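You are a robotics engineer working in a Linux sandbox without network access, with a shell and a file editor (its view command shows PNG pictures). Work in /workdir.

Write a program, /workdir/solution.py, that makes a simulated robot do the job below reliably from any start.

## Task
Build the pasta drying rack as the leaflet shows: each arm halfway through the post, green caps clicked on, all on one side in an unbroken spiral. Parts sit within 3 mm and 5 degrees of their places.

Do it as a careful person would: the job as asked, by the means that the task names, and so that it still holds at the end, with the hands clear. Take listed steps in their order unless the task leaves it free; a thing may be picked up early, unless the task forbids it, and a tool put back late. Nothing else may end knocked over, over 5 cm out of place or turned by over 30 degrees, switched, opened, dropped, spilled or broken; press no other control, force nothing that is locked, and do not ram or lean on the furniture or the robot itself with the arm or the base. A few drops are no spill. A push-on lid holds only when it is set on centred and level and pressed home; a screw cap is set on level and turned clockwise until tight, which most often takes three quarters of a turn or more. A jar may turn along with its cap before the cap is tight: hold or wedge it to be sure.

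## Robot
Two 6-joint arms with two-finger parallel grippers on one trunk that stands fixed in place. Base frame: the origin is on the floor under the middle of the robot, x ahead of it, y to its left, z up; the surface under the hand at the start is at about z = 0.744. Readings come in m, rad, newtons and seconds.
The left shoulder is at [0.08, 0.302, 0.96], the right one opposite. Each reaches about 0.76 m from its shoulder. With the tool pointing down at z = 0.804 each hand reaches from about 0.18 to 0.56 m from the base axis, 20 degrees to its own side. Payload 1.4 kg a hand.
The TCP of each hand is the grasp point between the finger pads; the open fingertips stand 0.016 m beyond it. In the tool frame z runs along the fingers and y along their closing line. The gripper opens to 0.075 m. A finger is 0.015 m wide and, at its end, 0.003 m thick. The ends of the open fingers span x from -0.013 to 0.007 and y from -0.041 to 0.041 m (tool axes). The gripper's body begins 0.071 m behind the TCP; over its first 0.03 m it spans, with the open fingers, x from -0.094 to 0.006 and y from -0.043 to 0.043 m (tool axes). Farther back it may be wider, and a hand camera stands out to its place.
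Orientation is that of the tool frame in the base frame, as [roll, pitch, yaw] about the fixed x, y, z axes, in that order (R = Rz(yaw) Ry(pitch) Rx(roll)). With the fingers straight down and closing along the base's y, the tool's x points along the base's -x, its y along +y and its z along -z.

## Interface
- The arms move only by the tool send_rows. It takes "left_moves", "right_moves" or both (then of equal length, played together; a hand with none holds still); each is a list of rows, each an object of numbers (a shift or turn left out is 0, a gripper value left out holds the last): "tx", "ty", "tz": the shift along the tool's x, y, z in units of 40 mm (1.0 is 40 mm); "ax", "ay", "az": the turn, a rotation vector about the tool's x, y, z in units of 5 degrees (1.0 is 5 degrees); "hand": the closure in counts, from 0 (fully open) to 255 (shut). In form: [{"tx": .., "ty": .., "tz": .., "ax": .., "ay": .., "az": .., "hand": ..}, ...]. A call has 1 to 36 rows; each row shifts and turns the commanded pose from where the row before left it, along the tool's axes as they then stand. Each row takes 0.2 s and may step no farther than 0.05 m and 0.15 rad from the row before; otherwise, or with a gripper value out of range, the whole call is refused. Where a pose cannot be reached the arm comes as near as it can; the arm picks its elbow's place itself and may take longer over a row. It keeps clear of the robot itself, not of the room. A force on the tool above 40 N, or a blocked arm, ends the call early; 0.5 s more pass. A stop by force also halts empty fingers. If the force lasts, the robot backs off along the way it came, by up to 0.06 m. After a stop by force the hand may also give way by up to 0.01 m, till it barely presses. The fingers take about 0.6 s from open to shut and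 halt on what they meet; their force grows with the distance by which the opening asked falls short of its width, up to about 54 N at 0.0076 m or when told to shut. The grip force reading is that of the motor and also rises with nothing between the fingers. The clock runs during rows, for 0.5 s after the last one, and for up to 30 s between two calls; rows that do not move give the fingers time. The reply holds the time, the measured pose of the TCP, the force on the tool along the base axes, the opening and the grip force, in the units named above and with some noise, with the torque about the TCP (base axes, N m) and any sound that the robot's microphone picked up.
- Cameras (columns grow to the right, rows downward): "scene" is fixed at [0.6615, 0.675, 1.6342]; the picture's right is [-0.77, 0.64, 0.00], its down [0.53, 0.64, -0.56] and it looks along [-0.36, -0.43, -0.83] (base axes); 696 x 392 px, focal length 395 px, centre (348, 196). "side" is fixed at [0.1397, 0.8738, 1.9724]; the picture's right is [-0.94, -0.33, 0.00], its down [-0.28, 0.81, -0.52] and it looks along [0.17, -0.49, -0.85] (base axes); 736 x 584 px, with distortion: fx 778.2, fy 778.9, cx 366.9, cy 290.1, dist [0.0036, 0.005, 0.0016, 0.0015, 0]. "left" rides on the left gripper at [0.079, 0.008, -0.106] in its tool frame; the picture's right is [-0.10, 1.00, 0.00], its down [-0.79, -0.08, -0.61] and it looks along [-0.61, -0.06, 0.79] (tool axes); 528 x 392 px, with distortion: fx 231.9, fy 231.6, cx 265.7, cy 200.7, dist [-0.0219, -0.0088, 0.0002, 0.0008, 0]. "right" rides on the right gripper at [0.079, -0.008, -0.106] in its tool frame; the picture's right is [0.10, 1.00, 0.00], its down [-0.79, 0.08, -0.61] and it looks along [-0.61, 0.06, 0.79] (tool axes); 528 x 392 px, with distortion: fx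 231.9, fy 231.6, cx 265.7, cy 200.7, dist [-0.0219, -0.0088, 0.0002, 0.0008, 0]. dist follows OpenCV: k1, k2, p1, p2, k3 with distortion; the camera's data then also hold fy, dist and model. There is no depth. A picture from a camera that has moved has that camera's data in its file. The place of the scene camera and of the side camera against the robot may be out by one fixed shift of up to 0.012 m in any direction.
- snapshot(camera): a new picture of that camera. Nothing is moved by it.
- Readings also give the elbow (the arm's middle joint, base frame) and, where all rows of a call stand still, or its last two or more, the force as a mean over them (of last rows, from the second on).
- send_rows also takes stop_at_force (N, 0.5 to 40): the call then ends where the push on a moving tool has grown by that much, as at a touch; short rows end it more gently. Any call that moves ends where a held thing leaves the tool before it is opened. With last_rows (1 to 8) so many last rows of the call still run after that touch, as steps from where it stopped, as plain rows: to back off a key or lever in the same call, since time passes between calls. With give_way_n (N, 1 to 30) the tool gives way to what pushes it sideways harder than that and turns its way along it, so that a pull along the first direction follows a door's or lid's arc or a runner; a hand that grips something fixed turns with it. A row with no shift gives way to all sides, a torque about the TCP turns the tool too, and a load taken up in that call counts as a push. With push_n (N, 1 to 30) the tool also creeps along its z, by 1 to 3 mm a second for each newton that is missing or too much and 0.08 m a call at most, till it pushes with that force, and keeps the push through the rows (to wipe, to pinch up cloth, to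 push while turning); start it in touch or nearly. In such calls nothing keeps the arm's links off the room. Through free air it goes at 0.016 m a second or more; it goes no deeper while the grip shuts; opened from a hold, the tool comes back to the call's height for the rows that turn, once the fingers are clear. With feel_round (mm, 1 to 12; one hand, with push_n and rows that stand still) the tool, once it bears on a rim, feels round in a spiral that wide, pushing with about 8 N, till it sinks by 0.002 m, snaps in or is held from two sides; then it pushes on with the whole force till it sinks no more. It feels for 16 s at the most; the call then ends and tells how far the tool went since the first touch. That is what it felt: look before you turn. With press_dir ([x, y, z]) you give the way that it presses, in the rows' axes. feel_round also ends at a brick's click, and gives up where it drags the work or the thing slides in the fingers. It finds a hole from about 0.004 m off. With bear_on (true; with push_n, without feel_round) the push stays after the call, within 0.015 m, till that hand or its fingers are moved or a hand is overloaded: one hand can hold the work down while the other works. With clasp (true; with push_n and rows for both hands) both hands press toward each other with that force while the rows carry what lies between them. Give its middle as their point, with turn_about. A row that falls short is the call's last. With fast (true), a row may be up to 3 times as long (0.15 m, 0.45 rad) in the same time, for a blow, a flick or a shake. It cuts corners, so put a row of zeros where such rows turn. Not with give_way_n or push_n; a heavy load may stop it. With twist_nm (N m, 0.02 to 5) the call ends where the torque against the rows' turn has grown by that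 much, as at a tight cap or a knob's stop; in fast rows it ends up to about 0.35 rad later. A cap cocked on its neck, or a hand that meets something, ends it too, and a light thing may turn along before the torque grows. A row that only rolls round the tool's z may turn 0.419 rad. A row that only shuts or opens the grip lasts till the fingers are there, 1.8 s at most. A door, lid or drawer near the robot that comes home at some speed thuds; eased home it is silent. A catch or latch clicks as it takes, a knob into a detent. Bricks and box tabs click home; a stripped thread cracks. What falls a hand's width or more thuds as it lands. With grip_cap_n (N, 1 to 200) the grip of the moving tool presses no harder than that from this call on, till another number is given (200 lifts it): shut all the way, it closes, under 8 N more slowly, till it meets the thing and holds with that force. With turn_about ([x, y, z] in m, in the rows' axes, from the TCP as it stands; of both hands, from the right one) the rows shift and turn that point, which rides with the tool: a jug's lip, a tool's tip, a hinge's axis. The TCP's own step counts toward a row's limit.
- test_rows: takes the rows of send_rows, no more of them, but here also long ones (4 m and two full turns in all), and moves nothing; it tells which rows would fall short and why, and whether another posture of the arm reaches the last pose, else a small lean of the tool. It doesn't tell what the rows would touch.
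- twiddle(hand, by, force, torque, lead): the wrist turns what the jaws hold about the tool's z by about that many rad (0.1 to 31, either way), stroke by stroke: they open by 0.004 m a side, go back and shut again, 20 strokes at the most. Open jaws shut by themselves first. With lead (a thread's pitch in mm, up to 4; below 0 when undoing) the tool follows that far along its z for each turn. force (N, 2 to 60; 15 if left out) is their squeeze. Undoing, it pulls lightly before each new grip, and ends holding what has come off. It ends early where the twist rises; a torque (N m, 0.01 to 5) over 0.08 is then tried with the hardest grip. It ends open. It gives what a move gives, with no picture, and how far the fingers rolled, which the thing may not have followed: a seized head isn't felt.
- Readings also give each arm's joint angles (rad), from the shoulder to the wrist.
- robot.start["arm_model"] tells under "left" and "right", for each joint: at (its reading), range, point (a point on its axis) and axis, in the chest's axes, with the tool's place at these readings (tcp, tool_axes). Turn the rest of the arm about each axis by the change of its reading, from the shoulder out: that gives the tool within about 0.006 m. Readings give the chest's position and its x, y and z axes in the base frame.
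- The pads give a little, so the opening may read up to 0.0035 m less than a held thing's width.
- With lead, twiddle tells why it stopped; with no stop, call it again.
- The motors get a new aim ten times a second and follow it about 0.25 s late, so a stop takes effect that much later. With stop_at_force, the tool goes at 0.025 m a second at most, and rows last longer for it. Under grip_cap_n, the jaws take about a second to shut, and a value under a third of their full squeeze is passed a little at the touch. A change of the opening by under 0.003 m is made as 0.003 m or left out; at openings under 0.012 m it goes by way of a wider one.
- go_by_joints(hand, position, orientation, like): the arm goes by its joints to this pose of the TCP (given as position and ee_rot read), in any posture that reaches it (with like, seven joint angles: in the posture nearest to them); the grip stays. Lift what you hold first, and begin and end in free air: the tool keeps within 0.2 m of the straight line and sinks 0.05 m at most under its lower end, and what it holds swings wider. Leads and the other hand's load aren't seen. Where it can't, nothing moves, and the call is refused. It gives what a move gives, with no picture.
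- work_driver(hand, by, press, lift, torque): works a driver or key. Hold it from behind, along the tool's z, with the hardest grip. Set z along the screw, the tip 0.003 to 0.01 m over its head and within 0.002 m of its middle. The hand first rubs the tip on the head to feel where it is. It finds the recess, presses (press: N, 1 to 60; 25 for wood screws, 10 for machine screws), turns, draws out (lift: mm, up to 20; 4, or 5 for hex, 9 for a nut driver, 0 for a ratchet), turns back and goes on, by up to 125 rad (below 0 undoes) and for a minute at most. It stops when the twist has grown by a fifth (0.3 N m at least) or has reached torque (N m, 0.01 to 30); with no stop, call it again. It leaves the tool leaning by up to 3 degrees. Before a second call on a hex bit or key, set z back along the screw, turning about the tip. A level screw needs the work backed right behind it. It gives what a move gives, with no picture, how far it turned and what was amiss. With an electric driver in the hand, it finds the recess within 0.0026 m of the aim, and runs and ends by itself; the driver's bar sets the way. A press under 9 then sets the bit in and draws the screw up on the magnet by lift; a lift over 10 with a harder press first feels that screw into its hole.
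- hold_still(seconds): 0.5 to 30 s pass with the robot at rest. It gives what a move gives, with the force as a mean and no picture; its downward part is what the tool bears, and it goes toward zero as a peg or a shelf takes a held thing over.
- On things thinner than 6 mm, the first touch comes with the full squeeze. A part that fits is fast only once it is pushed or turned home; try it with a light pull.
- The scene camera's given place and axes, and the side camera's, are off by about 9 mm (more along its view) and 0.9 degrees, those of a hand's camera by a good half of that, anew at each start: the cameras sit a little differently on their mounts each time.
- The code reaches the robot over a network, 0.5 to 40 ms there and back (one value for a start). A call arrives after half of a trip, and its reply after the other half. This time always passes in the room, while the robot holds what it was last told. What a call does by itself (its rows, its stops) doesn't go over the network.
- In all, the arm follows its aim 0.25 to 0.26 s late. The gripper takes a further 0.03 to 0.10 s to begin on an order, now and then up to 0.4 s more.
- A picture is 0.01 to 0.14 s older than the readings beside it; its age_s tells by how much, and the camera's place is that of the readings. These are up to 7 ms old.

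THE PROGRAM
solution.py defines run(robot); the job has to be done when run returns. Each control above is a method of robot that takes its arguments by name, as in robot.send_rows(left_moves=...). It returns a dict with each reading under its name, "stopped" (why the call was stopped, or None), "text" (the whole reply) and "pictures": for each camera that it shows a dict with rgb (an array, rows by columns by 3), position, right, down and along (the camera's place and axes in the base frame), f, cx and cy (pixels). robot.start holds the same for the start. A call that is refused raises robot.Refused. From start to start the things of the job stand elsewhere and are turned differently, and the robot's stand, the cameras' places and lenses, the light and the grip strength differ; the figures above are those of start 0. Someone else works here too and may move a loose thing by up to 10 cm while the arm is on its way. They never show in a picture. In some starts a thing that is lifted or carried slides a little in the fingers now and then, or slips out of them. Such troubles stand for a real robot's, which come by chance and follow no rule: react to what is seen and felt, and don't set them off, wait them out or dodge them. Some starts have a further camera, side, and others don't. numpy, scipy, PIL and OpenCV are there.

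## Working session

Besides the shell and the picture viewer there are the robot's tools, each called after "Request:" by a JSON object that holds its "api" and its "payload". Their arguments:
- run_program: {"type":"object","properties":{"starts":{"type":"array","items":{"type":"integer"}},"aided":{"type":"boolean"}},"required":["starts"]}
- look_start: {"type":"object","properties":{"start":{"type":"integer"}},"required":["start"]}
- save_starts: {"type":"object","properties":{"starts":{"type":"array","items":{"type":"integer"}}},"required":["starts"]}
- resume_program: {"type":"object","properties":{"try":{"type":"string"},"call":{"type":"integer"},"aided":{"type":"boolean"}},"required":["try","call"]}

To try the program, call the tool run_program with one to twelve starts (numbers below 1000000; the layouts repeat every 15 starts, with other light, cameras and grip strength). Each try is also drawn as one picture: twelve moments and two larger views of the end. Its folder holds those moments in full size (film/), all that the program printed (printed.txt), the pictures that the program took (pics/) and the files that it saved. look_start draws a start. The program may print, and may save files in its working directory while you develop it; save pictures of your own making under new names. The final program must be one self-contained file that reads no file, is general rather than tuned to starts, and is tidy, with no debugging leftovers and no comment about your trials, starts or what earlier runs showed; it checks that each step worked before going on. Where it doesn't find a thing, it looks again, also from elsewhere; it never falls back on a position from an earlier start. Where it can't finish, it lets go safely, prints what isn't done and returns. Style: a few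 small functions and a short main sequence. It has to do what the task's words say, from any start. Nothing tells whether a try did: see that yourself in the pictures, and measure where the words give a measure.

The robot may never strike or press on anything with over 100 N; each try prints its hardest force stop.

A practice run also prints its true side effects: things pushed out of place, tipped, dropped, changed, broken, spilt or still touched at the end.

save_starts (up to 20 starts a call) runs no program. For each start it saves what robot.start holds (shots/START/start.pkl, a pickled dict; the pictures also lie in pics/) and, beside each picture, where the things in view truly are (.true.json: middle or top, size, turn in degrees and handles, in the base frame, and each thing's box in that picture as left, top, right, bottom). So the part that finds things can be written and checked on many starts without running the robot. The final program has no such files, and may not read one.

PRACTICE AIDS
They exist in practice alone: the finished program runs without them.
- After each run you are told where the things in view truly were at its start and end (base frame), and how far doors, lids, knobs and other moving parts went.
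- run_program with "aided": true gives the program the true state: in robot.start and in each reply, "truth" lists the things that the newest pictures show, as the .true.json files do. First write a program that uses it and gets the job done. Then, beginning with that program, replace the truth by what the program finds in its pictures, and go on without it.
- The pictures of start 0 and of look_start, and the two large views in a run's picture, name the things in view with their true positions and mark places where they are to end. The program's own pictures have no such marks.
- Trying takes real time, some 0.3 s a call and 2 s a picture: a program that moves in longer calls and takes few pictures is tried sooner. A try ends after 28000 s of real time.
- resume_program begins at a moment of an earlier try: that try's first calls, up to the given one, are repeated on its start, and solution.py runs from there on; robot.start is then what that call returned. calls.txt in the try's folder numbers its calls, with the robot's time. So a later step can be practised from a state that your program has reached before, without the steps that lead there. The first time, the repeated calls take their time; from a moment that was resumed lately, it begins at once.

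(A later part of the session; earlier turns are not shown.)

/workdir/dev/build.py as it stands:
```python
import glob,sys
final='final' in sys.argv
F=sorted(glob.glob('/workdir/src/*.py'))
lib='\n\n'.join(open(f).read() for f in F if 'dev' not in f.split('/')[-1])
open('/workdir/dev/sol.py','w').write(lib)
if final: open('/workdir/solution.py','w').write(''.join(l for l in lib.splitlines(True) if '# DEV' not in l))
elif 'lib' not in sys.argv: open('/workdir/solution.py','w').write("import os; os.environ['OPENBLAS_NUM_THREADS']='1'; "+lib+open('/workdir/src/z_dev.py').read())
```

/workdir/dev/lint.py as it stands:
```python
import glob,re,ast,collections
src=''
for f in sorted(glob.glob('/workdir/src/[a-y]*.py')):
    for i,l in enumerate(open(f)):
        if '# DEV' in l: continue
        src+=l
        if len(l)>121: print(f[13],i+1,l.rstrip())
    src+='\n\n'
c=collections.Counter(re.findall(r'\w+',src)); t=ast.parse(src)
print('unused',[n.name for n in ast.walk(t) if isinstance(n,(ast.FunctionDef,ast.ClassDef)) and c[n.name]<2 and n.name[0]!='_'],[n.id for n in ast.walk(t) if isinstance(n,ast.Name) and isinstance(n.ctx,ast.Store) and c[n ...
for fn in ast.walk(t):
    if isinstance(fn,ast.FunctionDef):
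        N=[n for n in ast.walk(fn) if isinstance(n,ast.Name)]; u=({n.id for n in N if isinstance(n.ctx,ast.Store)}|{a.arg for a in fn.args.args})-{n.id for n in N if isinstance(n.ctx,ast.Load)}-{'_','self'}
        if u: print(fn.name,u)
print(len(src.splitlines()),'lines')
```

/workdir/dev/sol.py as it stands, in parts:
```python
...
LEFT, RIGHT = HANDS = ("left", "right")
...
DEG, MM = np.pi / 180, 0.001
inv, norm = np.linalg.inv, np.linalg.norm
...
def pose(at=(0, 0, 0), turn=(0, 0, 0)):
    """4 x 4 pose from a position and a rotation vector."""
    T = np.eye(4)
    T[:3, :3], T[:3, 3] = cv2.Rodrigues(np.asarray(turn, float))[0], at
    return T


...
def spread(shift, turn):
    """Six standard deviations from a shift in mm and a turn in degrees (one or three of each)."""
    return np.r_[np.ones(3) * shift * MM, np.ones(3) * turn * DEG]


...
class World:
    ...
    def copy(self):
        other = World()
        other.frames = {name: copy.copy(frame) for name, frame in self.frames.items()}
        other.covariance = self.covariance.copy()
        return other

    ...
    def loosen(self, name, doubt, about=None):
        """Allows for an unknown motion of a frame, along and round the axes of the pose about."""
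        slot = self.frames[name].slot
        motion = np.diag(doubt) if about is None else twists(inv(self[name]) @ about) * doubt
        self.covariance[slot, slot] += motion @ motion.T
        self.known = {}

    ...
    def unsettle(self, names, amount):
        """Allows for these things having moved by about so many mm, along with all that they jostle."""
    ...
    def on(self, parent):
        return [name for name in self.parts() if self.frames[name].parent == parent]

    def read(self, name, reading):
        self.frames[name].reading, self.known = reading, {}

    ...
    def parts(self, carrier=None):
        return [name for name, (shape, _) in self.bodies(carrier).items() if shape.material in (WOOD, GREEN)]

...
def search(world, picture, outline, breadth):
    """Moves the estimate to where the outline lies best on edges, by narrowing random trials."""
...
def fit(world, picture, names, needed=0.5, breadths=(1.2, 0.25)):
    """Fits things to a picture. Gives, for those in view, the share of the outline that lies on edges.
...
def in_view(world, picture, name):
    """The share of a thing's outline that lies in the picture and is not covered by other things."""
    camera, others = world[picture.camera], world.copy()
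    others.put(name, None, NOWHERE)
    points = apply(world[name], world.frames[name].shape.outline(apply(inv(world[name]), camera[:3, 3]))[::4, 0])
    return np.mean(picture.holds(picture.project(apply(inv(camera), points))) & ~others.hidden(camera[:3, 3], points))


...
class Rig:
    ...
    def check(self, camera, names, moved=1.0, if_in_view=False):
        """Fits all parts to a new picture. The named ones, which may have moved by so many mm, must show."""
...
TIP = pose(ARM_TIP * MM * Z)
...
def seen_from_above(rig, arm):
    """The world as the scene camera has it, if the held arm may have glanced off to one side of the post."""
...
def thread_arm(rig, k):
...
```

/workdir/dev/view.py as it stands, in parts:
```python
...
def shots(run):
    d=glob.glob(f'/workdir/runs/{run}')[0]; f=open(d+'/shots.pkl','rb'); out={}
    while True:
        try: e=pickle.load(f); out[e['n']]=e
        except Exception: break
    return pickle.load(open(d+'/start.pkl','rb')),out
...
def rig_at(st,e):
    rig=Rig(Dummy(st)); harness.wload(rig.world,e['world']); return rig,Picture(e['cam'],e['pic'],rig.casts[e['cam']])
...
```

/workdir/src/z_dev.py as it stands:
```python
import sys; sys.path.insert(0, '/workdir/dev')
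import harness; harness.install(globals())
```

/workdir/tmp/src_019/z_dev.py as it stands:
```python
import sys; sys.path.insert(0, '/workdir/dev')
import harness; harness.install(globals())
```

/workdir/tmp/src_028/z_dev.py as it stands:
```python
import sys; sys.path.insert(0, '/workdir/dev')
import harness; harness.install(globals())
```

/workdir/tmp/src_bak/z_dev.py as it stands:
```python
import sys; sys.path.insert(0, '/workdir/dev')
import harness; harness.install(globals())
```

```bash
cd /workdir; dev/e <<'E'
sub('l','''    rig.check(LEFT, [arm, cap], 3, if_in_view=True)
    start, touch''','''    world.unsettle([arm, cap], 3)
    rig.check(LEFT, [])
    start, touch''')
E
cd dev; cat > t94.py <<'E'
from view import *
import sol,re
sol.TRACE=lambda *a:None
for run in sys.argv[1:]:
  for d in sorted(glob.glob('../runs/'+run)):
    run=d.split('/')[-1]
    st,S=shots(run); L=open(d+'/out.txt').read().split('\n'); out=[]
    for i,l in enumerate(L[:-3]):
        if 'see#' in l and 'scene' in l and 'entered' in L[i+1]:
            n=int(re.search(r'see#(\d+)',l).group(1)); miss=any('INJECT miss' in m for m in L[i-4:i])
            rig,p=rig_at(st,S[n]); w=rig.world; arm=w.on(RIGHT)[0]
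            names=[*w.parts('base'),arm]
            a=w.copy(); s0=fit(a,p,names,needed=0)
            b=w.copy(); b.unsettle(['post'],6); b.loosen(arm,spread(0,3*Z),about=pose(b[RIGHT][:3,3])); s1=fit(b,p,names,needed=0.6)
            rel=lambda x:(inv(x['post'])@x[arm]@TIP)[:3,3]
            f=lambda s:'/'.join(f'{100*s.get(k,0):.0f}' for k in ('base','post',arm))
            out.append(f"{'MISS ' if miss else ''}v{100*in_view(w,p,arm):.0f} {f(s0)}({norm(rel(a)-rel(w))/MM:.0f})>{f(s1)}({norm(rel(b)-rel(w))/MM:.0f})")
    print(run[-9:],' | '.join(out))
E
python3 t94.py "038_*" "039_*"
```

```text
start1217 
start1580 
start1701 
_start903 
_start908 
_start914 
start1217 
start1580 
start1701 
_start905 
_start908 
_start916 
```

```bash
cd /workdir/dev; python3 - <<'E'
s=open('t94.py').read()
s=s.replace("""if 'see#' in l and 'scene' in l and 'entered' in L[i+1]:
            n=int(re.search(r'see#(\\d+)',l).group(1));""","""if 'entered' not in l and 'entered' in L[i+1]:
            n0=int(re.search(r'#(\\d+)',l).group(1)); n=min(k for k in S if k>=n0 and S[k]['cam']=='scene');""").replace("L[i-4:i]","L[i-4:i+1]")
open('t94.py','w').write(s)
E
sed -n 249,255p ../runs/038_start1217/out.txt | cut -c1-120; python3 t94.py "038_*" "039_*"; grep -n "shots.pkl" -B8 -A8 ../src/z_dev.py harness.py | cut -c1-220 | head -40
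```

```text
INJECT miss 1
    #200 t255 send r n3 [ 630.8 -245.2  906. ] F [-6.0, 1.2, -0.5] w 0.0188
    #201 t257 send r n5 [ 619.5 -211.   903.8] F [-3.3, -0.4, 0.1] w 0.0188
    #202 t258 send r n4 [ 614.8 -195.   905.2] F [4.3, -0.1, -1.1] w 0.0188
  entered [ 0.4 -2.8 -2.8]
  entered [  0.8 -26.6  -2.8]
SETBACK Setback('arm 0 did not go into its hole') ['mount_first_arm', 'mount_arm', 'thread_arm']
start1217 MISS v70 15/46/99(1)>99/99/99(24) | v67 97/99/100(1)>97/99/100(1) | MISS v18 21/30/0(0)>99/96/98(20) | v23 100/94/0(0)>100/93/0(2) | v65 99/99/97(2)>99/97/97(2)
start1580 MISS v68 43/30/80(1)>100/96/91(20) | v65 100/98/100(1)>100/98/100(1)
start1701 MISS v27 2/46/82(1)>95/99/78(32) | v67 82/98/97(2)>89/100/96(3) | MISS v43 28/32/92(0)>99/92/96(22) | v43 97/88/80(0)>99/87/91(3) | v65 96/98/87(1)>98/96/87(0)
_start903 MISS v16 23/32/42(1)>99/93/78(20) | v7 99/94/83(0)>99/94/33(1) | v70 99/83/99(1)>100/97/99(3) | v34 100/97/100(1)>100/99/100(5)
_start908 MISS v70 46/28/88(2)>100/99/91(22) | v47 98/85/86(1)>97/86/86(1)
_start914 MISS v63 53/42/66(1)>100/100/88(22) | v61 100/93/94(2)>100/96/91(2) | v14 95/97/0(1)>96/98/0(2) | v66 95/96/92(1)>95/96/96(3)
start1217 MISS v65 15/28/93(6)>99/99/92(27) | v64 93/99/97(2)>94/99/100(2) | MISS v2 17/32/0(0)>98/98/82(22) | v0 99/99/0(0)>99/98/0(0) | v74 100/96/94(2)>100/96/94(2)
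start1580 MISS v70 48/28/91(2)>100/98/97(23) | v70 100/99/97(2)>100/99/97(2) | MISS v26 26/31/0(0)>99/97/98(21) | v31 99/93/0(2)>99/95/0(3) | v65 100/94/99(2)>100/90/94(4)
start1701 MISS v65 20/35/83(2)>88/97/88(25) | v37 94/100/91(0)>96/100/91(4) | MISS v40 28/29/92(1)>99/96/96(23) | v39 99/95/84(1)>99/96/89(5) | v62 99/94/99(3)>99/95/99(3)
_start905 MISS v28 4/30/75(0)>100/98/77(25) | v29 100/98/68(1)>100/98/64(2) | MISS v67 1/26/73(1)>99/100/83(25) | v41 99/95/97(0)>97/100/97(1) | v45 99/97/81(3)>99/98/87(5)
_start908 MISS v73 49/33/85(1)>100/95/95(21) | v72 98/96/91(3)>98/94/95(3) | MISS v61 16/31/83(0)>92/90/99(23) | v61 96/91/99(1)>96/91/99(2) | v69 93/95/100(2)>94/95/100(2)
_start916 MISS v4 6/7/0(0)>56/99/0(22) | v5 62/98/0(2)>62/98/0(2) | MISS v17 16/12/99(1)>100/100/91(20) | v17 86/95/91(2)>90/97/91(4) | v27 100/96/100(3)>100/97/90(4)
harness.py:1:"""dev logging for real runs: out.txt, shots.pkl (pictures+world before fit), ck_*.pkl checkpoints; cfg.py chooses steps/resume"""
harness.py-2-import pickle,sys,os,time,traceback,numpy as np,cv2,copy,runpy
harness.py-3-def install(G):
harness.py-4-    G=G['run'].__globals__; globals().update({k:v for k,v in G.items() if k[:2]!='__'})
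harness.py-5-    G['run']=lambda robot:run_dev(G,robot)
harness.py-6-def short(n): return ''.join(w[0] if not w[-1].isdigit() else w for w in n.split())
harness.py-7-def wstate(w): return {n:(f.parent,f.reading,f.local,f.seat) for n,f in w.frames.items()},w.covariance.copy()
harness.py-8-def wload(w,st):
harness.py-9-    for n,v in st[0].items(): f=w.frames[n]; f.parent,f.reading,f.local=v[:3]; f.seat=v[3] if len(v)>3 else None
--
harness.py-31-    return ' '.join(out)
harness.py-32-def run_dev(G,robot):
harness.py-33-    np.set_printoptions(precision=1,suppress=True,linewidth=200)
harness.py-34-    cfg=runpy.run_path('/workdir/dev/cfg.py'); out=sys.stdout; sys.stdout=open('out.txt','w',buffering=1)
harness.py-35-    spy=Spy(robot); S=int(os.getcwd().split('start')[-1].split('_')[0]); first=0; cur=[0]; t0=time.time()
harness.py-36-    if cfg.get('RESUME'):
harness.py-37-        d=os.path.dirname(cfg['RESUME']); st=pickle.load(open(cfg['RESUME'],'rb')); spy.start=pickle.load(open(d+'/start.pkl','rb'))
harness.py-38-    pickle.dump(dict(spy.start),open('start.pkl','wb'))
harness.py:39:    rig=spy.rig=Rig(spy); spy.calls=open('calls.pkl','wb'); shots=open('shots.pkl','wb'); G['LOG']=print
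harness.py-40-    if cfg.get('RESUME'):
harness.py-41-        wload(rig.world,st['world']); rig.__dict__.update(st['rig']); rig.terrain.__dict__.update(st['terrain']); first=st['step']; spy.n=st['n']
harness.py-42-        for h in HANDS: rig.limbs[h].__dict__.update(st[h])
harness.py-43-    def checkpoint(rig,tag):
harness.py-44-        st=dict(world=wstate(rig.world),rig={k:v for k,v in rig.__dict__.items() if k not in('robot','world','terrain','limbs')},terrain=rig.terrain.__dict__,step=cur[0],n=spy.n)
harness.py-45-        for h in HANDS: st[h]={k:v for k,v in rig.limbs[h].__dict__.items() if k!='world'}
harness.py-46-        st['rig']['reply']=dict(rig.reply); pickle.dump(st,open(f'ck_{spy.n}_{tag}.pkl','wb'))
harness.py-47-    G['CHECKPOINT']=checkpoint; pic0=Rig.picture; fit0=G['fit']; depth=[0]
```

```bash
cd /workdir; echo "LAST=14" > dev/cfg.py; python3 dev/build.py
```

```text
(no output)
```

Request:
{"api": "run_program", "payload": {"starts": [3247,2763], "aided": true}}

```text
start 3247: the program ran to its end; ended at 1310 s after 1005 calls; force stops 0; side effects: none; picture: runs/041_start3247/film.png
truly, at the start (base frame, m): drying rack base middle [0.601, -0.087, 0.751], turned 82.0 degrees; drying rack post middle [0.531, 0.155, 0.766], turned -88.0 degrees; drying rack arm middle [0.532, -0.264, 0.753], turned -88.0 degrees; drying rack arm middle [0.534, -0.309, 0.753], turned -88.0 degrees; drying rack arm middle [0.536, -0.353, 0.753], turned -88.0 degrees; drying rack arm middle [0.537, -0.399, 0.753], turned -88.0 degrees; drying rack arm middle [0.539, -0.443, 0.753], turned -88.0 degrees; drying rack arm middle [0.541, -0.488, 0.753], turned -88.0 degrees; arm end cap middle [0.611, 0.084, 0.744], turned -45.0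 degrees; arm end cap middle [0.696, 0.256, 0.744], turned -148.0 degrees; arm end cap middle [0.613, 0.389, 0.744], turned 151.0 degrees; arm end cap middle [0.544, 0.243, 0.744], turned -66.0 degrees; arm end cap middle [0.426, 0.378, 0.744], turned 28.0 degrees; arm end cap middle [0.425, 0.26, 0.744], turned 36.0 degrees; brass grinder nut middle [0.493, -0.631, 0.742], turned -92.0 degrees; white burr ring middle [0.409, -0.722, 0.742], turned -92.0 degrees
truly, at the end (base frame, m): drying rack base middle [0.496, -0.029, 0.751], turned -57.0 degrees; drying rack post middle [0.496, -0.029, 0.89], turned 123.0 degrees; drying rack arm middle [0.492, -0.025, 0.89], turned -132.0 degrees; drying rack arm middle [0.492, -0.028, 0.914], turned -103.0 degrees; drying rack arm middle [0.492, -0.03, 0.938], turned -73.0 degrees; drying rack arm middle [0.494, -0.031, 0.963], turned -42.0 degrees; drying rack arm middle [0.494, -0.035, 0.987], turned -14.0 degrees; drying rack arm middle [0.498, -0.035, 1.011], turned 15.0 degrees; arm end cap middle [0.622, -0.057, 0.914], turned -103.0 degrees; arm end cap middle [0.591, -0.115, 0.89], turned -132.0 degrees; arm end cap middle [0.613, 0.389, 0.744], turned 151.0 degrees; arm end cap middle [0.544, 0.243, 0.744], turned -66.0 degrees; arm end cap middle [0.619, 0.01, 0.938], turned -73.0 degrees; arm end cap middle [0.425, 0.26, 0.744], turned 36.0 degrees; dowel rest middle [0.54, -0.373, 0.743], turned -88.0 degrees; drying rack leaflet middle [0.832, -0.054, 0.866], turned -91.0 degrees
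END

start 2763: the program ran to its end; ended at 1182 s after 899 calls; force stops 0; side effects: none; picture: runs/041_start2763/film.png
truly, at the start (base frame, m): drying rack base middle [0.588, 0.039, 0.76], turned -67.0 degrees; drying rack post middle [0.503, 0.268, 0.775], turned -104.0 degrees; drying rack arm middle [0.515, -0.176, 0.762], turned -94.0 degrees; drying rack arm middle [0.512, -0.221, 0.762], turned -94.0 degrees; drying rack arm middle [0.509, -0.265, 0.762], turned -94.0 degrees; drying rack arm middle [0.505, -0.311, 0.762], turned -94.0 degrees; drying rack arm middle [0.502, -0.355, 0.762], turned -94.0 degrees; drying rack arm middle [0.498, -0.4, 0.762], turned -94.0 degrees; arm end cap middle [0.601, 0.349, 0.753], turned -89.0 degrees; arm end cap middle [0.661, 0.364, 0.753], turned 138.0 degrees; arm end cap middle [0.409, 0.204, 0.753], turned 86.0 degrees; arm end cap middle [0.477, 0.447, 0.753], turned 28.0 degrees; arm end cap middle [0.547, 0.402, 0.753], turned -179.0 degrees; arm end cap middle [0.816, 0.335, 0.753], turned 152.0 degrees; white burr ring middle [0.39, -0.635, 0.751], turned -96.0 degrees; brass grinder nut middle [0.479, -0.548, 0.75], turned -96.0 degrees
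truly, at the end (base frame, m): drying rack base middle [0.522, 0.019, 0.76], turned -145.0 degrees; drying rack post middle [0.522, 0.019, 0.898], turned 125.0 degrees; drying rack arm middle [0.517, 0.023, 0.899], turned -129.0 degrees; drying rack arm middle [0.518, 0.019, 0.923], turned -99.0 degrees; drying rack arm middle [0.519, 0.018, 0.947], turned -72.0 degrees; drying rack arm middle [0.516, 0.011, 0.971], turned -39.0 degrees; drying rack arm middle [0.521, 0.012, 0.995], turned -10.0 degrees; drying rack arm middle [0.524, 0.014, 1.019], turned 18.0 degrees; arm end cap middle [0.65, -0.001, 0.923], turned -99.0 degrees; arm end cap middle [0.621, -0.06, 0.899], turned 51.0 degrees; arm end cap middle [0.514, 0.359, 0.753], turned 102.0 degrees; arm end cap middle [0.646, 0.06, 0.947], turned -72.0 degrees; arm end cap middle [0.547, 0.402, 0.753], turned -179.0 degrees; arm end cap middle [0.46, 0.359, 0.753], turned -174.0 degrees; dowel rest middle [0.511, -0.288, 0.752], turned -94.0 degrees; post rest middle [0.512, 0.265, 0.758], turned -104.0 degrees
END
```

```bash
cd /workdir/dev; grep -h "SETBACK\|^rake\|slid " ../runs/041_*/out.txt | cut -c1-150; python3 t94.py "041_*"
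```

```text
rake 45 200 [820. 335.] [-56.  22.]
rake 55 200 [775. 362.] [-60.  10.]
SETBACK Setback('cap 2 did not show where expected') ['gather_caps', 'pick', 'take_hold', 'check']
SETBACK Setback('arm 1 slipped out of the right hand') ['mount_arm', 'thread_arm', 'bring', 'travel', 'follow', 'drive', 'send']
SETBACK Setback('arm 1 slipped out of the right hand') ['mount_arm', 'pick', 'withdraw', 'glide', 'follow', 'drive', 'send']
SETBACK Setback('arm 1 slipped out of the right hand') ['mount_arm', 'thread_arm', 'bring', 'travel', 'follow', 'drive', 'send']
SETBACK Setback('arm 3 did not go into its hole') ['mount_arm', 'thread_arm']
SETBACK Setback('arm 3 did not go into its hole') ['mount_arm', 'thread_arm']
start2763 v15 100/90/67(1)>100/96/67(3) | v70 96/97/100(1)>96/97/100(1) | v43 97/97/82(2)>97/96/88(5) | v69 97/100/92(1)>99/100/89(2) | v70 96/96/100(2)>96/96/100(3) | v67 93/96/70(2)>93/96/69(3)
start3247 v61 95/88/93(2)>93/90/94(2) | v47 94/95/100(3)>94/96/100(4) | v13 84/90/100(3)>89/88/100(4) | v33 95/86/93(1)>100/94/81(16) | v33 95/88/92(1)>100/88/81(16) | v31 100/82/89(2)>100/91/84(3) | v24 95/96/100(2)>95/91/100(2) | v41 95/90/96(3)>95/92/96(3)
```

```bash
cd /workdir; dev/e <<'E'
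cut('k','def seen_from_above(','def thread_arm(','''def seen_from_above(rig, arm):
    """The world as the scene camera has it; if post or held arm show badly, the arm may have glanced off the post."""
    picture, seen, parts = rig.picture("scene"), rig.world.copy(), [*rig.world.parts("base"), arm]
    shares = fit(seen.copy(), picture, parts, needed=0)
    if min(shares.get("post", 1), shares.get(arm, 1)) < 0.65:
        seen.unsettle(["post"], 6)
        seen.loosen(arm, spread(0, 3 * Z), about=pose(seen[RIGHT][:3, 3]))
        fit(seen, picture, parts, needed=0.6)
    return seen


''')
E
f=runs/041_start3247/out.txt; a=$(grep -n "SETBACK.*slipped" $f | head -1 | cut -d: -f1); b=$(grep -n "SETBACK.*slipped" $f | tail -1 | cut -d: -f1); sed -n "$((a-6)),$((b+1))p" $f | grep -v "find \|holes\|threaded" | grep "send r\|SETBACK\|best\|settle\|see#.*right" | cut -c1-140 | tail -52; sed -n "$b,\$p" $f | grep -m1 -A11 "best take an arm" | cut -c1-140
```

```text
    #285 t355 send r n1 [ 443.5 -325.9  913.7] F [-6.8, 2.4, -2.1] w 0.0
    #286 t356 send r n2 [ 444.5 -325.4  914. ] F [1.1, -0.3, -0.5] w 0.0441
    #287 t358 send r n6 [ 440.2 -345.7  959. ] F [-0.3, 1.2, -0.8] w 0.0441
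    #288 t362 send r n15 [ 278.6 -377.6 1061.4] F [1.4, -0.3, 1.0] w 0.0441
   see#293 right b:100 p:76 a0:93 | b[0,-1,1]y35t0 p[0,-1,2]y-145t0
   see#295 right b:100 p:78 a0:91 | b[0,-1,1]y35t0 p[0,-1,2]y-145t0
    #298 t375 send r n10 [ 450.3 -218.4  882.9] F [2.5, 0.0, 1.1] w 0.0441
   see#300 right b:100 a0:100 | b[0,-1,2]y35t0
    #301 t379 send r n7 [ 386.1 -319.6  918.1] F [3.5, 0.5, -0.4] w 0.0441
   see#303 right b:97 p:99 | b[0,-1,2]y35t0 p[0,-1,2]y-145t0
    #304 t387 send r n19 [ 467.8 -232.4  882.2] F [-4.1, -2.3, -0.3] w 0.0441
   see#306 right b:92 p:72 a0:100 | b[0,-1,2]y35t0 p[-1,-1,3]y-145t0
    #307 t393 send r n21 [ 280.1 -379.  1060.4] F [1.5, -0.7, 1.1] w 0.0441
  best take an arm (12, 0)
    #308 t395 send r n2 [ 280.1 -379.  1060.4] F [0.8, -0.2, 1.6] w 0.0441
    #309 t398 send r n13 [ 407.9 -357.6  821.7] F [-4.1, 0.8, 1.1] w 0.0441
   see#311 right b:96 a5:23 | b[0,-1,2]y35t0
    #312 t402 send r n5 [ 412.  -352.7  798.6] F [-1.8, 0.2, 1.1] w 0.0441
   see#314 right b:89 | b[0,-1,2]y35t0
    #315 t404 send r n5 [ 415.4 -346.1  776.7] F [-0.2, -0.8, 1.4] w 0.0441
   settle right [-0.6  0.9 -0.9]
    #316 t405 send r n1 [ 415.  -347.4  775.9] F [-1.9, 0.5, 0.9] w 0.0441
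   settle right [ 0.5  0.7 -0.4]
    #317 t406 send r n2 [ 417.  -347.9  775.8] F [-0.1, -0.5, 0.9] w 0.0185
    #318 t408 send r n6 [ 419.2 -347.5  826.5] F [-0.2, 0.3, -2.8] w 0.0 !! ['stopped in row 6 (right hand): the held thing left the tool; t
SETBACK Setback('arm 1 slipped out of the right hand') ['mount_arm', 'pick', 'withdraw', 'glide', 'follow', 'drive', 'send']
    #321 t410 send r n1 [ 421.9 -347.7  829. ] F [-1.5, -1.4, -0.9] w 0.0
    #322 t411 send r n2 [ 422.7 -348.3  830.1] F [-0.2, 0.2, -0.1] w 0.0434
    #323 t413 send r n6 [ 417.8 -358.2  879.4] F [-0.4, 0.1, -0.4] w 0.0434
    #324 t416 send r n13 [ 280.4 -378.2 1062.1] F [-1.7, 0.8, -3.7] w 0.0434
   see#329 right b:100 p:79 a0:91 | b[0,-1,2]y35t0 p[-1,-1,2]y-145t0
   see#331 right b:100 p:79 a0:92 | b[0,-1,2]y35t0 p[-1,-1,2]y-145t0
    #334 t428 send r n10 [ 454.  -218.7  877.8] F [-1.1, -0.5, -0.1] w 0.0434
   see#336 right b:100 a0:78 a2:36 | b[0,-1,2]y35t0
    #337 t433 send r n9 [ 387.8 -322.6  916.5] F [1.2, 0.1, 0.2] w 0.0434
   see#339 right b:75 p:93 | b[0,-1,2]y35t0 p[-1,-1,2]y-145t0
    #340 t439 send r n19 [ 466.5 -237.8  881.5] F [-5.5, -1.9, -0.8] w 0.0434
   see#342 right b:94 p:71 a0:100 | b[0,-1,2]y35t0 p[-1,-1,3]y-145t0
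    #343 t445 send r n21 [ 280.1 -379.  1060.2] F [1.7, 0.4, 1.1] w 0.0434
  best take an arm (15, 0)
    #344 t447 send r n2 [ 279.8 -379.  1060.4] F [1.8, 0.3, 1.2] w 0.0434
    #345 t450 send r n13 [ 405.4 -363.2  824.6] F [-1.1, -0.2, 0.4] w 0.0434
   see#347 right b:96 | b[0,-1,2]y35t0
    #348 t453 send r n5 [ 408.6 -354.9  798.7] F [-0.1, 0.5, 1.2] w 0.0434
   see#350 right b:100 | b[0,-1,2]y35t0
    #351 t456 send r n5 [ 412.6 -350.9  775.5] F [0.1, 0.0, 0.6] w 0.0434
   settle right [ 0.3 -0.2 -0.3]
    #352 t457 send r n2 [ 413.7 -350.9  774.7] F [1.5, -0.8, 1.1] w 0.0189
    #353 t459 send r n6 [ 415.3 -350.2  825.5] F [0.4, 0.0, -1.3] w 0.0185
  best thread arm 1 (29, 0)
    #354 t460 send r n5 [ 442.9 -327.3  918.9] F [0.5, 0.4, -0.9] w 0.0 !! ['heard: thud', 'stopped in row 5 (right hand): the held thing le
SETBACK Setback('arm 1 slipped out of the right hand') ['mount_arm', 'thread_arm', 'bring', 'travel', 'follow', 'drive', 'send']
  best take an arm (10, 2)
    #388 t511 send r n2 [ 278.5 -378.2 1059.2] F [-2.0, 2.1, -1.8] w 0.0441
    #389 t515 send r n16 [ 422.4 -400.1  803.1] F [2.9, -2.2, -1.4] w 0.0441
   see#391 right b:91 p:87 a0:74 a2:49 | b[0,-1,2]y35t0 p[-1,-1,3]y-145t0
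    #392 t518 send r n5 [ 427.9 -383.2  788. ] F [0.4, 0.2, 1.0] w 0.0441
   see#394 right b:82 p:81 a0:71 a2:36 | b[0,-1,2]y35t0 p[-1,-1,3]y-145t0
    #395 t521 send r n5 [ 432.9 -364.7  775.1] F [-0.1, -1.6, 0.8] w 0.0441
   settle right [ 1.5 -0.6 -3.9]
    #396 t522 send r n1 [ 433.5 -363.8  774.8] F [-0.8, -1.6, 2.5] w 0.0441
   settle right [ 1.1 -0.9 -2.9]
    #397 t522 send r n1 [ 434.3 -363.3  774.5] F [0.7, -4.5, 2.6] w 0.0441
   settle right [ 0.9 -1.5 -2.1]
```

```bash
cd /workdir && : > dev/cfg.py && python3 dev/build.py && python3 dev/lint.py; grep -n "TRIES" src/*.py; cat tmp/chk40.py; cat dev/build.py
```

```text
unused ['run'] []
2727 lines
src/m_main.py:119:    for attempt in range(TRIES):
src/m_main.py:132:TRIES, TIERS = 6, ((0, 1, 2), (3, 4, 5))
import numpy as np
D={
2400:(754,[430,17,892],159,"426 17 893 434 14 1013 433 12 989 430 13 965 427 13 941 427 16 917","328 95 1013 443 145 965 508 119 941 376 133 989 548 71 917 559 8 893"),
2521:(768,[522,16,906],158,"519 16 907 519 15 931 519 13 955 521 13 979 524 12 1003 526 13 1027","603 117 955 643 63 931 537 145 979 469 133 1003 418 91 1027 651 -1 907"),
2642:(760,[522,44,899],159,"518 44 899 518 42 923 519 41 947 521 40 971 523 39 995 525 41 1019","600 147 947 467 159 995 417 118 1019 641 92 923 650 27 899 536 172 971"),
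2763:(760,[521,17,898],159,"517 17 899 518 16 923 518 13 947 520 12 971 523 13 995 524 15 1019","414 89 1019 641 67 923 536 145 971 649 5 899 466 133 995 599 119 947"),
2884:(759,[506,72,898],162,"502 72 899 503 71 923 504 68 947 505 68 971 508 68 995 509 70 1019","635 64 899 622 130 923 449 188 995 514 201 971 397 142 1019 576 180 947"),
3005:(758,[505,40,896],159,"501 40 897 502 38 921 503 38 945 505 36 969 507 37 993 510 37 1017","586 142 945 625 89 921 451 157 993 399 112 1017 521 168 969 633 24 897"),
3126:(755,[474,58,893],159,"470 58 894 470 56 918 473 56 942 473 54 966 475 54 990 478 55 1014","368 130 1014 490 186 966 594 106 918 602 44 894 421 175 990 555 161 942"),
3247:(751,[495,-28,890],160,"491 -28 890 492 -29 914 492 -32 938 494 -32 962 497 -32 986 499 -31 1010","572 74 938 392 49 1010 438 87 986 624 -35 890 613 27 914 505 101 962"),
3368:(753,[526,31,892],159,"523 31 892 523 29 916 524 28 940 526 28 964 528 27 988 529 28 1012","540 160 964 656 18 892 470 147 988 422 106 1012 646 80 916 605 133 940"),
3489:(752,[524,3,891],158,"520 3 892 521 2 916 522 1 940 523 -1 964 526 0 988 528 0 1012","646 50 916 419 77 1012 542 130 964 652 -14 892 472 121 988 606 104 940"),
3613:(763,[483,47,902],159,"480 46 927 478 47 903 480 43 951 483 43 975 485 42 999 486 44 1023","560 149 951 603 97 927 497 175 975 428 162 999 611 30 903 377 120 1023"),
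3734:(750,[498,7,889],162,"493 7 889 496 6 913 496 5 937 498 3 961 500 4 985 502 5 1009","438 122 985 615 65 913 391 78 1009 626 -1 889 572 114 937 506 135 961"),
}
np.set_printoptions(precision=1,suppress=True,linewidth=200)
for s,(bz,p,yaw,A,C) in D.items():
    p=np.array(p);A,C=(np.array(sorted(np.array(x.split(),float).reshape(6,3).tolist(),key=lambda a:a[2]))-p for x in (A,C))
    u=C[:,:2]/np.linalg.norm(C[:,:2],axis=1)[:,None]
    ang=np.degrees(np.arctan2(u[:,1],u[:,0]))-(yaw-165)-30*np.arange(6)
    r=lambda v:f'{v.min():.1f}..{v.max():.1f}'
    print(s,'post dz',p[2]-bz,'arm',r(-(A[:,:2]*u).sum(1)),'cap r',r(np.linalg.norm(C[:,:2],axis=1)),'cap-arm',r(np.linalg.norm(C-A,axis=1)),'ang',r(ang))
import glob,sys
final='final' in sys.argv
F=sorted(glob.glob('/workdir/src/*.py'))
lib='\n\n'.join(open(f).read() for f in F if 'dev' not in f.split('/')[-1])
open('/workdir/dev/sol.py','w').write(lib)
if final: open('/workdir/solution.py','w').write(''.join(l for l in lib.splitlines(True) if '# DEV' not in l))
elif 'lib' not in sys.argv: open('/workdir/solution.py','w').write("import os; os.environ['OPENBLAS_NUM_THREADS']='1'; "+lib+open('/workdir/src/z_dev.py').read())
```

```bash
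cd /workdir && python3 dev/build.py final && diff tmp/final_040.py solution.py; cat src/m_main.py
```

```text
2308,2312c2308,2314
<     """The world as the scene camera has it, if the held arm may have glanced off to one side of the post."""
<     picture, seen = rig.picture("scene"), rig.world.copy()
<     seen.unsettle(["post"], 6)
<     seen.loosen(arm, spread(0, 3 * Z), about=pose(seen[RIGHT][:3, 3]))
<     fit(seen, picture, [*seen.parts("base"), arm], needed=0.6)
---
>     """The world as the scene camera has it; if post or held arm show badly, the arm may have glanced off the post."""
>     picture, seen, parts = rig.picture("scene"), rig.world.copy(), [*rig.world.parts("base"), arm]
>     shares = fit(seen.copy(), picture, parts, needed=0)
>     if min(shares.get("post", 1), shares.get(arm, 1)) < 0.65:
>         seen.unsettle(["post"], 6)
>         seen.loosen(arm, spread(0, 3 * Z), about=pose(seen[RIGHT][:3, 3]))
>         fit(seen, picture, parts, needed=0.6)
2532c2534,2535
<     rig.check(LEFT, [arm, cap], 3, if_in_view=True)
---
>     world.unsettle([arm, cap], 3)
>     rig.check(LEFT, [])
# ---------------------------------------------------------------- the job

def look_around(rig):
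    survey(rig, AS_LAID_OUT, least_views=6)
    need(rig.world, AS_LAID_OUT)
    rig.world.put("post rest", "table", spot_under(rig.world.frames["post"].local, 0.132 * Z))
    park(rig, RIGHT)
    rig.spot, rig.doubtful = work_spot(rig), set()


def mount_arm(rig, k):
    LOG('ARM', k, round(hole_heading(rig.world["post"], k) / DEG))  # DEV
    if k not in rig.threaded:
        if not set(map(rig.held, HANDS)) & set(ARMS):
            least = 60 if k + 1 in rig.threaded else 33
            window, directions = (least, 115), (max(least + 14, 47 + 30 * (k % 3)), 70, 90)
            pick(rig, *facing(rig, k, window, directions, lambda: plan_arm(rig, k)))
        arm, = set(map(rig.held, HANDS)) & set(ARMS)
        regrip_arm(rig, arm, k)
        fetch_far_caps(rig, arm, k)
        thread_arm(rig, k)
    park(rig, LEFT)
    if abs(off_centre(rig.world, rig.threaded[k])) > 0.012:
        centre_arm(rig, rig.threaded[k])


def mount_first_arm(rig):
    mount_arm(rig, min(rig.threaded, default=first_hole(rig.world)))


def mount_cap(rig, k):
    if k not in rig.threaded:
        mount_arm(rig, k)
    arm = rig.threaded[k]
    if not rig.world.on(arm):
        if not rig.held(LEFT):
            pick(rig, LEFT, *facing(rig, k, (70, 125), (107 if k % 3 else 87, 100), lambda: plan_cap(rig, arm)))
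        press_cap(rig, arm)


def rack_pictures(rig):
    """Pictures of both tiers of the rack from both sides, and one from above."""
    for hand in HANDS:
        for tier in TIERS:
            ends = [apply(hole(k), end * ARM_END * MM * Z) for k in tier for end in (HEAD, TAIL)]
            with contextlib.suppress(NoWay):
                rig.look_from(hand, "post", ends, distances=(0.27, 0.32, 0.37), pitches=(20, 30, 42))
                rig.world.unsettle([rig.threaded[k] for k in tier], 2)
                yield rig.check(hand, [])
        park(rig, hand)
    yield rig.check("scene", [])


def measure_arms(rig):
    """Places the arms along their holes by the mean of several views; gives those that showed in more than one."""
    world, readings = rig.world, {arm: [] for arm in ARMS}
    for picture in rack_pictures(rig):
        for arm in ARMS:
            share, seen = slid_to_fit(world, picture, arm, 5)
            if share >= 0.5:
                readings[arm].append((off_centre(seen, arm), seen.doubt(arm)[2] ** -2))
    measured = [arm for arm in ARMS if len(readings[arm]) > 1]
    for arm in measured:
        values, weights = np.transpose(readings[arm])
        world.relabel(arm, pose((np.average(values, weights=weights) - off_centre(world, arm)) * Z))
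    LOG('off', np.array([off_centre(world, rig.threaded[k]) for k in range(6)]) / MM, [len(r) for r in readings.values()])  # DEV
    return measured


def true_up(rig):
    """Slides back any arm that has crept off centre."""
    for tolerance in (1.4, 1.6, 1.8, 2.0, 2.0):
        measured = measure_arms(rig)
        astray = [arm for arm in measured if abs(off_centre(rig.world, arm)) > tolerance * MM]
        if not astray:
            break
        for arm in astray:
            centre_arm(rig, arm)
    if astray or measured != ARMS:
        rig.doubtful.update(ARMS)
        raise Setback("not all arms showed halfway through with their caps on")


def free_hands(rig):
    """Draws the hands back from whatever they were at; loose parts stay in them."""
    for hand in HANDS:
        limb, name = rig.limbs[hand], rig.held(hand)
        if limb.shut and (not name or rig.world.frames[name].seat):
            rig.doubtful.update(rig.threaded.values())
            let_go(rig, hand)
        elif limb.refuge is not None:
            rig.glide(hand, limb.refuge, push=TOUCHING)


def recover(rig, thoroughly):
    """Frees the hands and looks where things are; if thoroughly, it also empties them and tidies up."""
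    free_hands(rig)
    if rig.spot is None:
        return
    for hand in filter(rig.held, HANDS if thoroughly else ()):
        with contextlib.suppress(NoWay):
            put_back(rig, hand)
    if thoroughly:
        rig.doubtful.update(rig.threaded.values(), awkward_caps(rig), rig.fallen)
    look_again(rig, least_views=2 * thoroughly)
    gather_caps(rig)
    if thoroughly and rig.world.on("base") and not rig.held(LEFT) and norm(rig.spot - rig.world["base"][:2, 3]) > 0.025:
        slide_rack(rig)
    park(rig, *HANDS)


def title(step, *args):
    return " ".join([*step.__name__.split("_"), *map(str, args)])


def persist(rig, step, *args):
    """Does a step; after a setback, which it reports, it looks round and tries again."""
    reason = None
    for attempt in range(TRIES):
        rig.setbacks = attempt
        try:
            if reason:
                recover(rig, thoroughly=attempt > 2 or attempt > 1 and isinstance(reason, NoWay))
            return step(rig, *args)
        except (Setback, np.linalg.LinAlgError) as setback:
            LOG('SETBACK', repr(setback), [f.name for f in __import__('traceback').extract_tb(setback.__traceback__)][1:])  # DEV
            print(f"Setback at {title(step, *args)}: {setback}.")
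            reason = setback
    raise Setback(reason)


TRIES, TIERS = 6, ((0, 1, 2), (3, 4, 5))
STEPS = [(look_around,), (gather_caps,), (mount_post,), (slide_rack,), (mount_first_arm,),
         *((mount_arm, k) for k in (0, 1, 2)), *((mount_cap, k) for k in (2, 1, 0)),
         *((mount_arm, k) for k in (3, 4, 5)), *((mount_cap, k) for k in (5, 4, 3)), (true_up,)]


def clear_hands(rig):
    """Puts back whatever the hands still hold and takes them out of the way, as far as that can be done."""
    with contextlib.suppress(Setback):
        free_hands(rig)
    for hand in HANDS:
        with contextlib.suppress(Setback):
            if rig.held(hand):
                put_back(rig, hand)
        with contextlib.suppress(Setback):
            park(rig, hand)


def run(robot):
    rig, to_do = Rig(robot), list(STEPS)
    try:
        while to_do:
            persist(rig, *to_do[0])
            to_do.pop(0)
        print("The rack is built.")
    except Setback as setback:
        print(f"Gave up: {setback}.")
        print("Not done:", ", ".join(itertools.starmap(title, to_do)))
    clear_hands(rig)
```

```bash
cd /workdir && grep -n "setbacks" src/*.py; sed -n 2295,2345p solution.py; grep -n "^def fit" -A45 solution.py | head -90
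```

```text
src/g_rig.py:47:        self.spot, self.setbacks, self.doubtful, self.fallen = None, 0, set(), set()
src/k_arms.py:179:    elif rig.setbacks > 3:
src/m_main.py:120:        rig.setbacks = attempt
    for _ in range(4):
        hand, room = world.frames[arm].parent, later_space(rig, RIGHT, world)
        grasp = inv(world[arm]) @ world[hand]
        if hand == RIGHT and grasp[2, 3] < 0.003 and threading_merit(world, room, arm, k, grasp) > 0.003:
            return
        if hand == LEFT and grasp[2, 3] > -0.03:
            hand_over(rig, hand, threading_grasp(rig, arm, k))
        else:
            hand_over(rig, hand, *(BY_THE_TIP if grasp[2, 3] < 0.05 else BY_THE_MIDDLE))
    raise NoWay(f"no way to hold {arm} for threading")


def seen_from_above(rig, arm):
    """The world as the scene camera has it; if post or held arm show badly, the arm may have glanced off the post."""
    picture, seen, parts = rig.picture("scene"), rig.world.copy(), [*rig.world.parts("base"), arm]
    shares = fit(seen.copy(), picture, parts, needed=0)
    if min(shares.get("post", 1), shares.get(arm, 1)) < 0.65:
        seen.unsettle(["post"], 6)
        seen.loosen(arm, spread(0, 3 * Z), about=pose(seen[RIGHT][:3, 3]))
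        fit(seen, picture, parts, needed=0.6)
    return seen


def thread_arm(rig, k):
    world, arm, room = rig.world, rig.held(RIGHT), later_space(rig, RIGHT, rig.world)
    roll = best_of([(abs(roll) * 5e-5, upright_roll(world, arm) + roll) for roll in ROLLS],
                   lambda roll: room.merit(*threading_poses(world, arm, k, roll)), "thread " + arm, 0.03)
    park(rig, LEFT)
    bring(rig, RIGHT, world["post"] @ in_hole(k, -25, roll))
    way = rig.space(RIGHT).swept(*threading_poses(world, arm, k, roll))
    views = rig.cross_views(LEFT, arm, apply(TIP, [0.013 * Z, -0.02 * Z]), reserved=way)
    feel_in(rig, RIGHT, "post", in_hole(k, 0.5, roll) @ TIP, TIP, depth=11, force=0.5, views=views)
    rig.glide(RIGHT, tool_for(world, RIGHT, arm, world["post"] @ in_hole(k, 28, roll)), speed=0.05, push=TOUCHING)
    rig.check(LEFT, ["post", arm], 2)
    for seen in (world, seen_from_above(rig, arm)):
        if norm(offset(seen["post"] @ in_hole(k, 28, roll) @ TIP, seen[arm] @ TIP)[:3]) > 0.012:
            raise Setback(arm + " did not go into its hole")
    rig.threaded[k], world.frames[arm].seat = arm, ("post", in_hole(k, THROUGH, roll), PLAY_IN_HOLE)
    slide_arm(rig, RIGHT, LEFT)
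    let_go(rig, RIGHT)
    rig.check(LEFT, ["post", arm])


# ---------------------------------------------------------------- caps

MOUTH = pose(-CAP_HALF * MM * Z, np.pi * X)
CAP_DEPTH = ARM_TIP + CAP_HALF - CAP_SEAT
PLAY_ON_ARM = spread((0.1, 0.1, 0.3), (0.3, 0.3, 1000))


def on_tip(depth, roll):
603:def fit(world, picture, names, needed=0.5, breadths=(1.2, 0.25)):
604-    """Fits things to a picture. Gives, for those in view, the share of the outline that lies on edges.
605-
606-    Only things that reach the needed share change the estimate."""
607-    trial = world.copy()
608-    for breadth in (*breadths, None, None):
609-        outline = Outline(trial, picture, names)
610-        if len(outline.pixels) < 6:
611-            return {}
612-        if breadth:
613-            search(trial, picture, outline, breadth)
614-        else:
615-            covariance, miss = refine(trial, picture, outline)
616-    hits, points = np.abs(miss) < 1.2, {name: outline.owners == i for i, name in enumerate(names)}
617-    weights = np.where(outline.faint & ~hits, 0.25, 1)
618-    shares = {name: np.average(hits[own], weights=weights[own]) for name, own in points.items() if own.sum() >= 6}
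619-    good = [name for name in shares if shares[name] >= needed]
620-    if len(good) == len(shares) > 0:
621-        world.commit(trial.error, covariance)
622-    elif sum(points[name].sum() for name in good) > 0.35 * len(miss):
623-        shares.update(fit(world, picture, good, needed, breadths))
624-    else:
625-        shares = {name: min(share, 0.9 * needed) for name, share in shares.items()}
626-    return shares
627-
628-
629:def fit_nearby(world, picture, name):
630-    """Seeks a thing near its expected place: alone, and together with all that it is joined to."""
631-    joined = sorted({part for carrier in world.carriers(name) for part in world.parts(carrier)})
632-    for amount, sought in itertools.product((3, 9), (joined, [name])):
633-        trial = world.copy()
634-        trial.unsettle([name], amount)
635-        if fit(trial, picture, sought, needed=0.6).get(name, 0) >= 0.6:
636-            world.become(trial)
637-            return True
638-    return False
639-
640-
641-def slid_to_fit(world, picture, name, amount):
642-    """How well a rod fits a picture if it may slide lengthwise by about so many mm, and the world in which it has."""
643-    trial = world.copy()
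644-    trial.loosen(name, spread(amount * Z, 0))
645-    return min(fit(trial, picture, trial.parts(name)).values(), default=0), trial
646-
647-
648-# ---------------------------------------------------------------- the robot's true shape
649-
650-JOINT_DOUBT = np.array([0.3, 0.8, 0.3, 2.2, 2.2, 2.2])
651-SAG = np.array([0, 0.9, 0.55, 3.0, 6.7, 0]) * DEG
652-STICTION = np.array([0.12, 0.3, 0.28, 0.2, 0.2, 0.18]) * DEG
653-STIFFNESS = np.array([80, 80, 80, 10, 10, 10])
654-BACKLASH = 0.12 * DEG
655-TOUCHING = np.zeros(3), np.zeros(3)
656-
657-
658-def tool_reading(reply, hand):
659-    return pose(reply[hand + "_position"], Rotation.from_euler("xyz", reply[hand + "_ee_rot"]).as_rotvec())
660-
661-
662-def torques(poses, point, force):
663-    """The joint torques from a force (base axes) at a point (tool axes), given the poses of links and tool."""
664-    links = np.array(poses[:6])
665-    moments = np.cross(apply(poses[6], point) - links[:, :3, 3], force)
666-    return np.einsum("ni,nij,nj->n", moments, links[:, :3, :3], JOINT_AXIS)
667-
668-
669-def sag(q):
670-    """How far each joint bends under the hand's weight."""
671-    return SAG * torques(link_poses(pose(), q), [-0.044, 0, -0.09], -Z)
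672-
673-
674-class Limb:
```

```bash
cd /workdir && sed -i 's/^TRIES, TIERS = 6,/TRIES, TIERS = 8,/' src/m_main.py && python3 dev/build.py final && cp solution.py tmp/final_042.py && grep -n "DEV\|LOG\|TRACE\|pickle\|open(" solution.py; python3 -c "import ast;ast.parse(open('solution.py').read());import solution;print('ok',solution.TRIES)"; wc -l solution.py; head -30 solution.py
```

```text
ok 8
2725 solution.py
"""Builds the pasta drying rack: post into the base, six arms through the post, a cap on each."""
import contextlib
import copy
import functools
import itertools

import cv2
import numpy as np
from scipy.optimize import least_squares
from scipy.spatial import ConvexHull
from scipy.spatial.transform import Rotation

LEFT, RIGHT = HANDS = ("left", "right")
X, Y, Z = np.eye(3)
DEG, MM = np.pi / 180, 0.001
inv, norm = np.linalg.inv, np.linalg.norm


class Setback(Exception):
    """A step did not work out."""


class NoWay(Setback):
    """As things stand, the hands cannot do a step."""


# ---------------------------------------------------------------- poses

def unit(v):
    return v / np.maximum(norm(v, axis=-1, keepdims=True), 1e-12)
```

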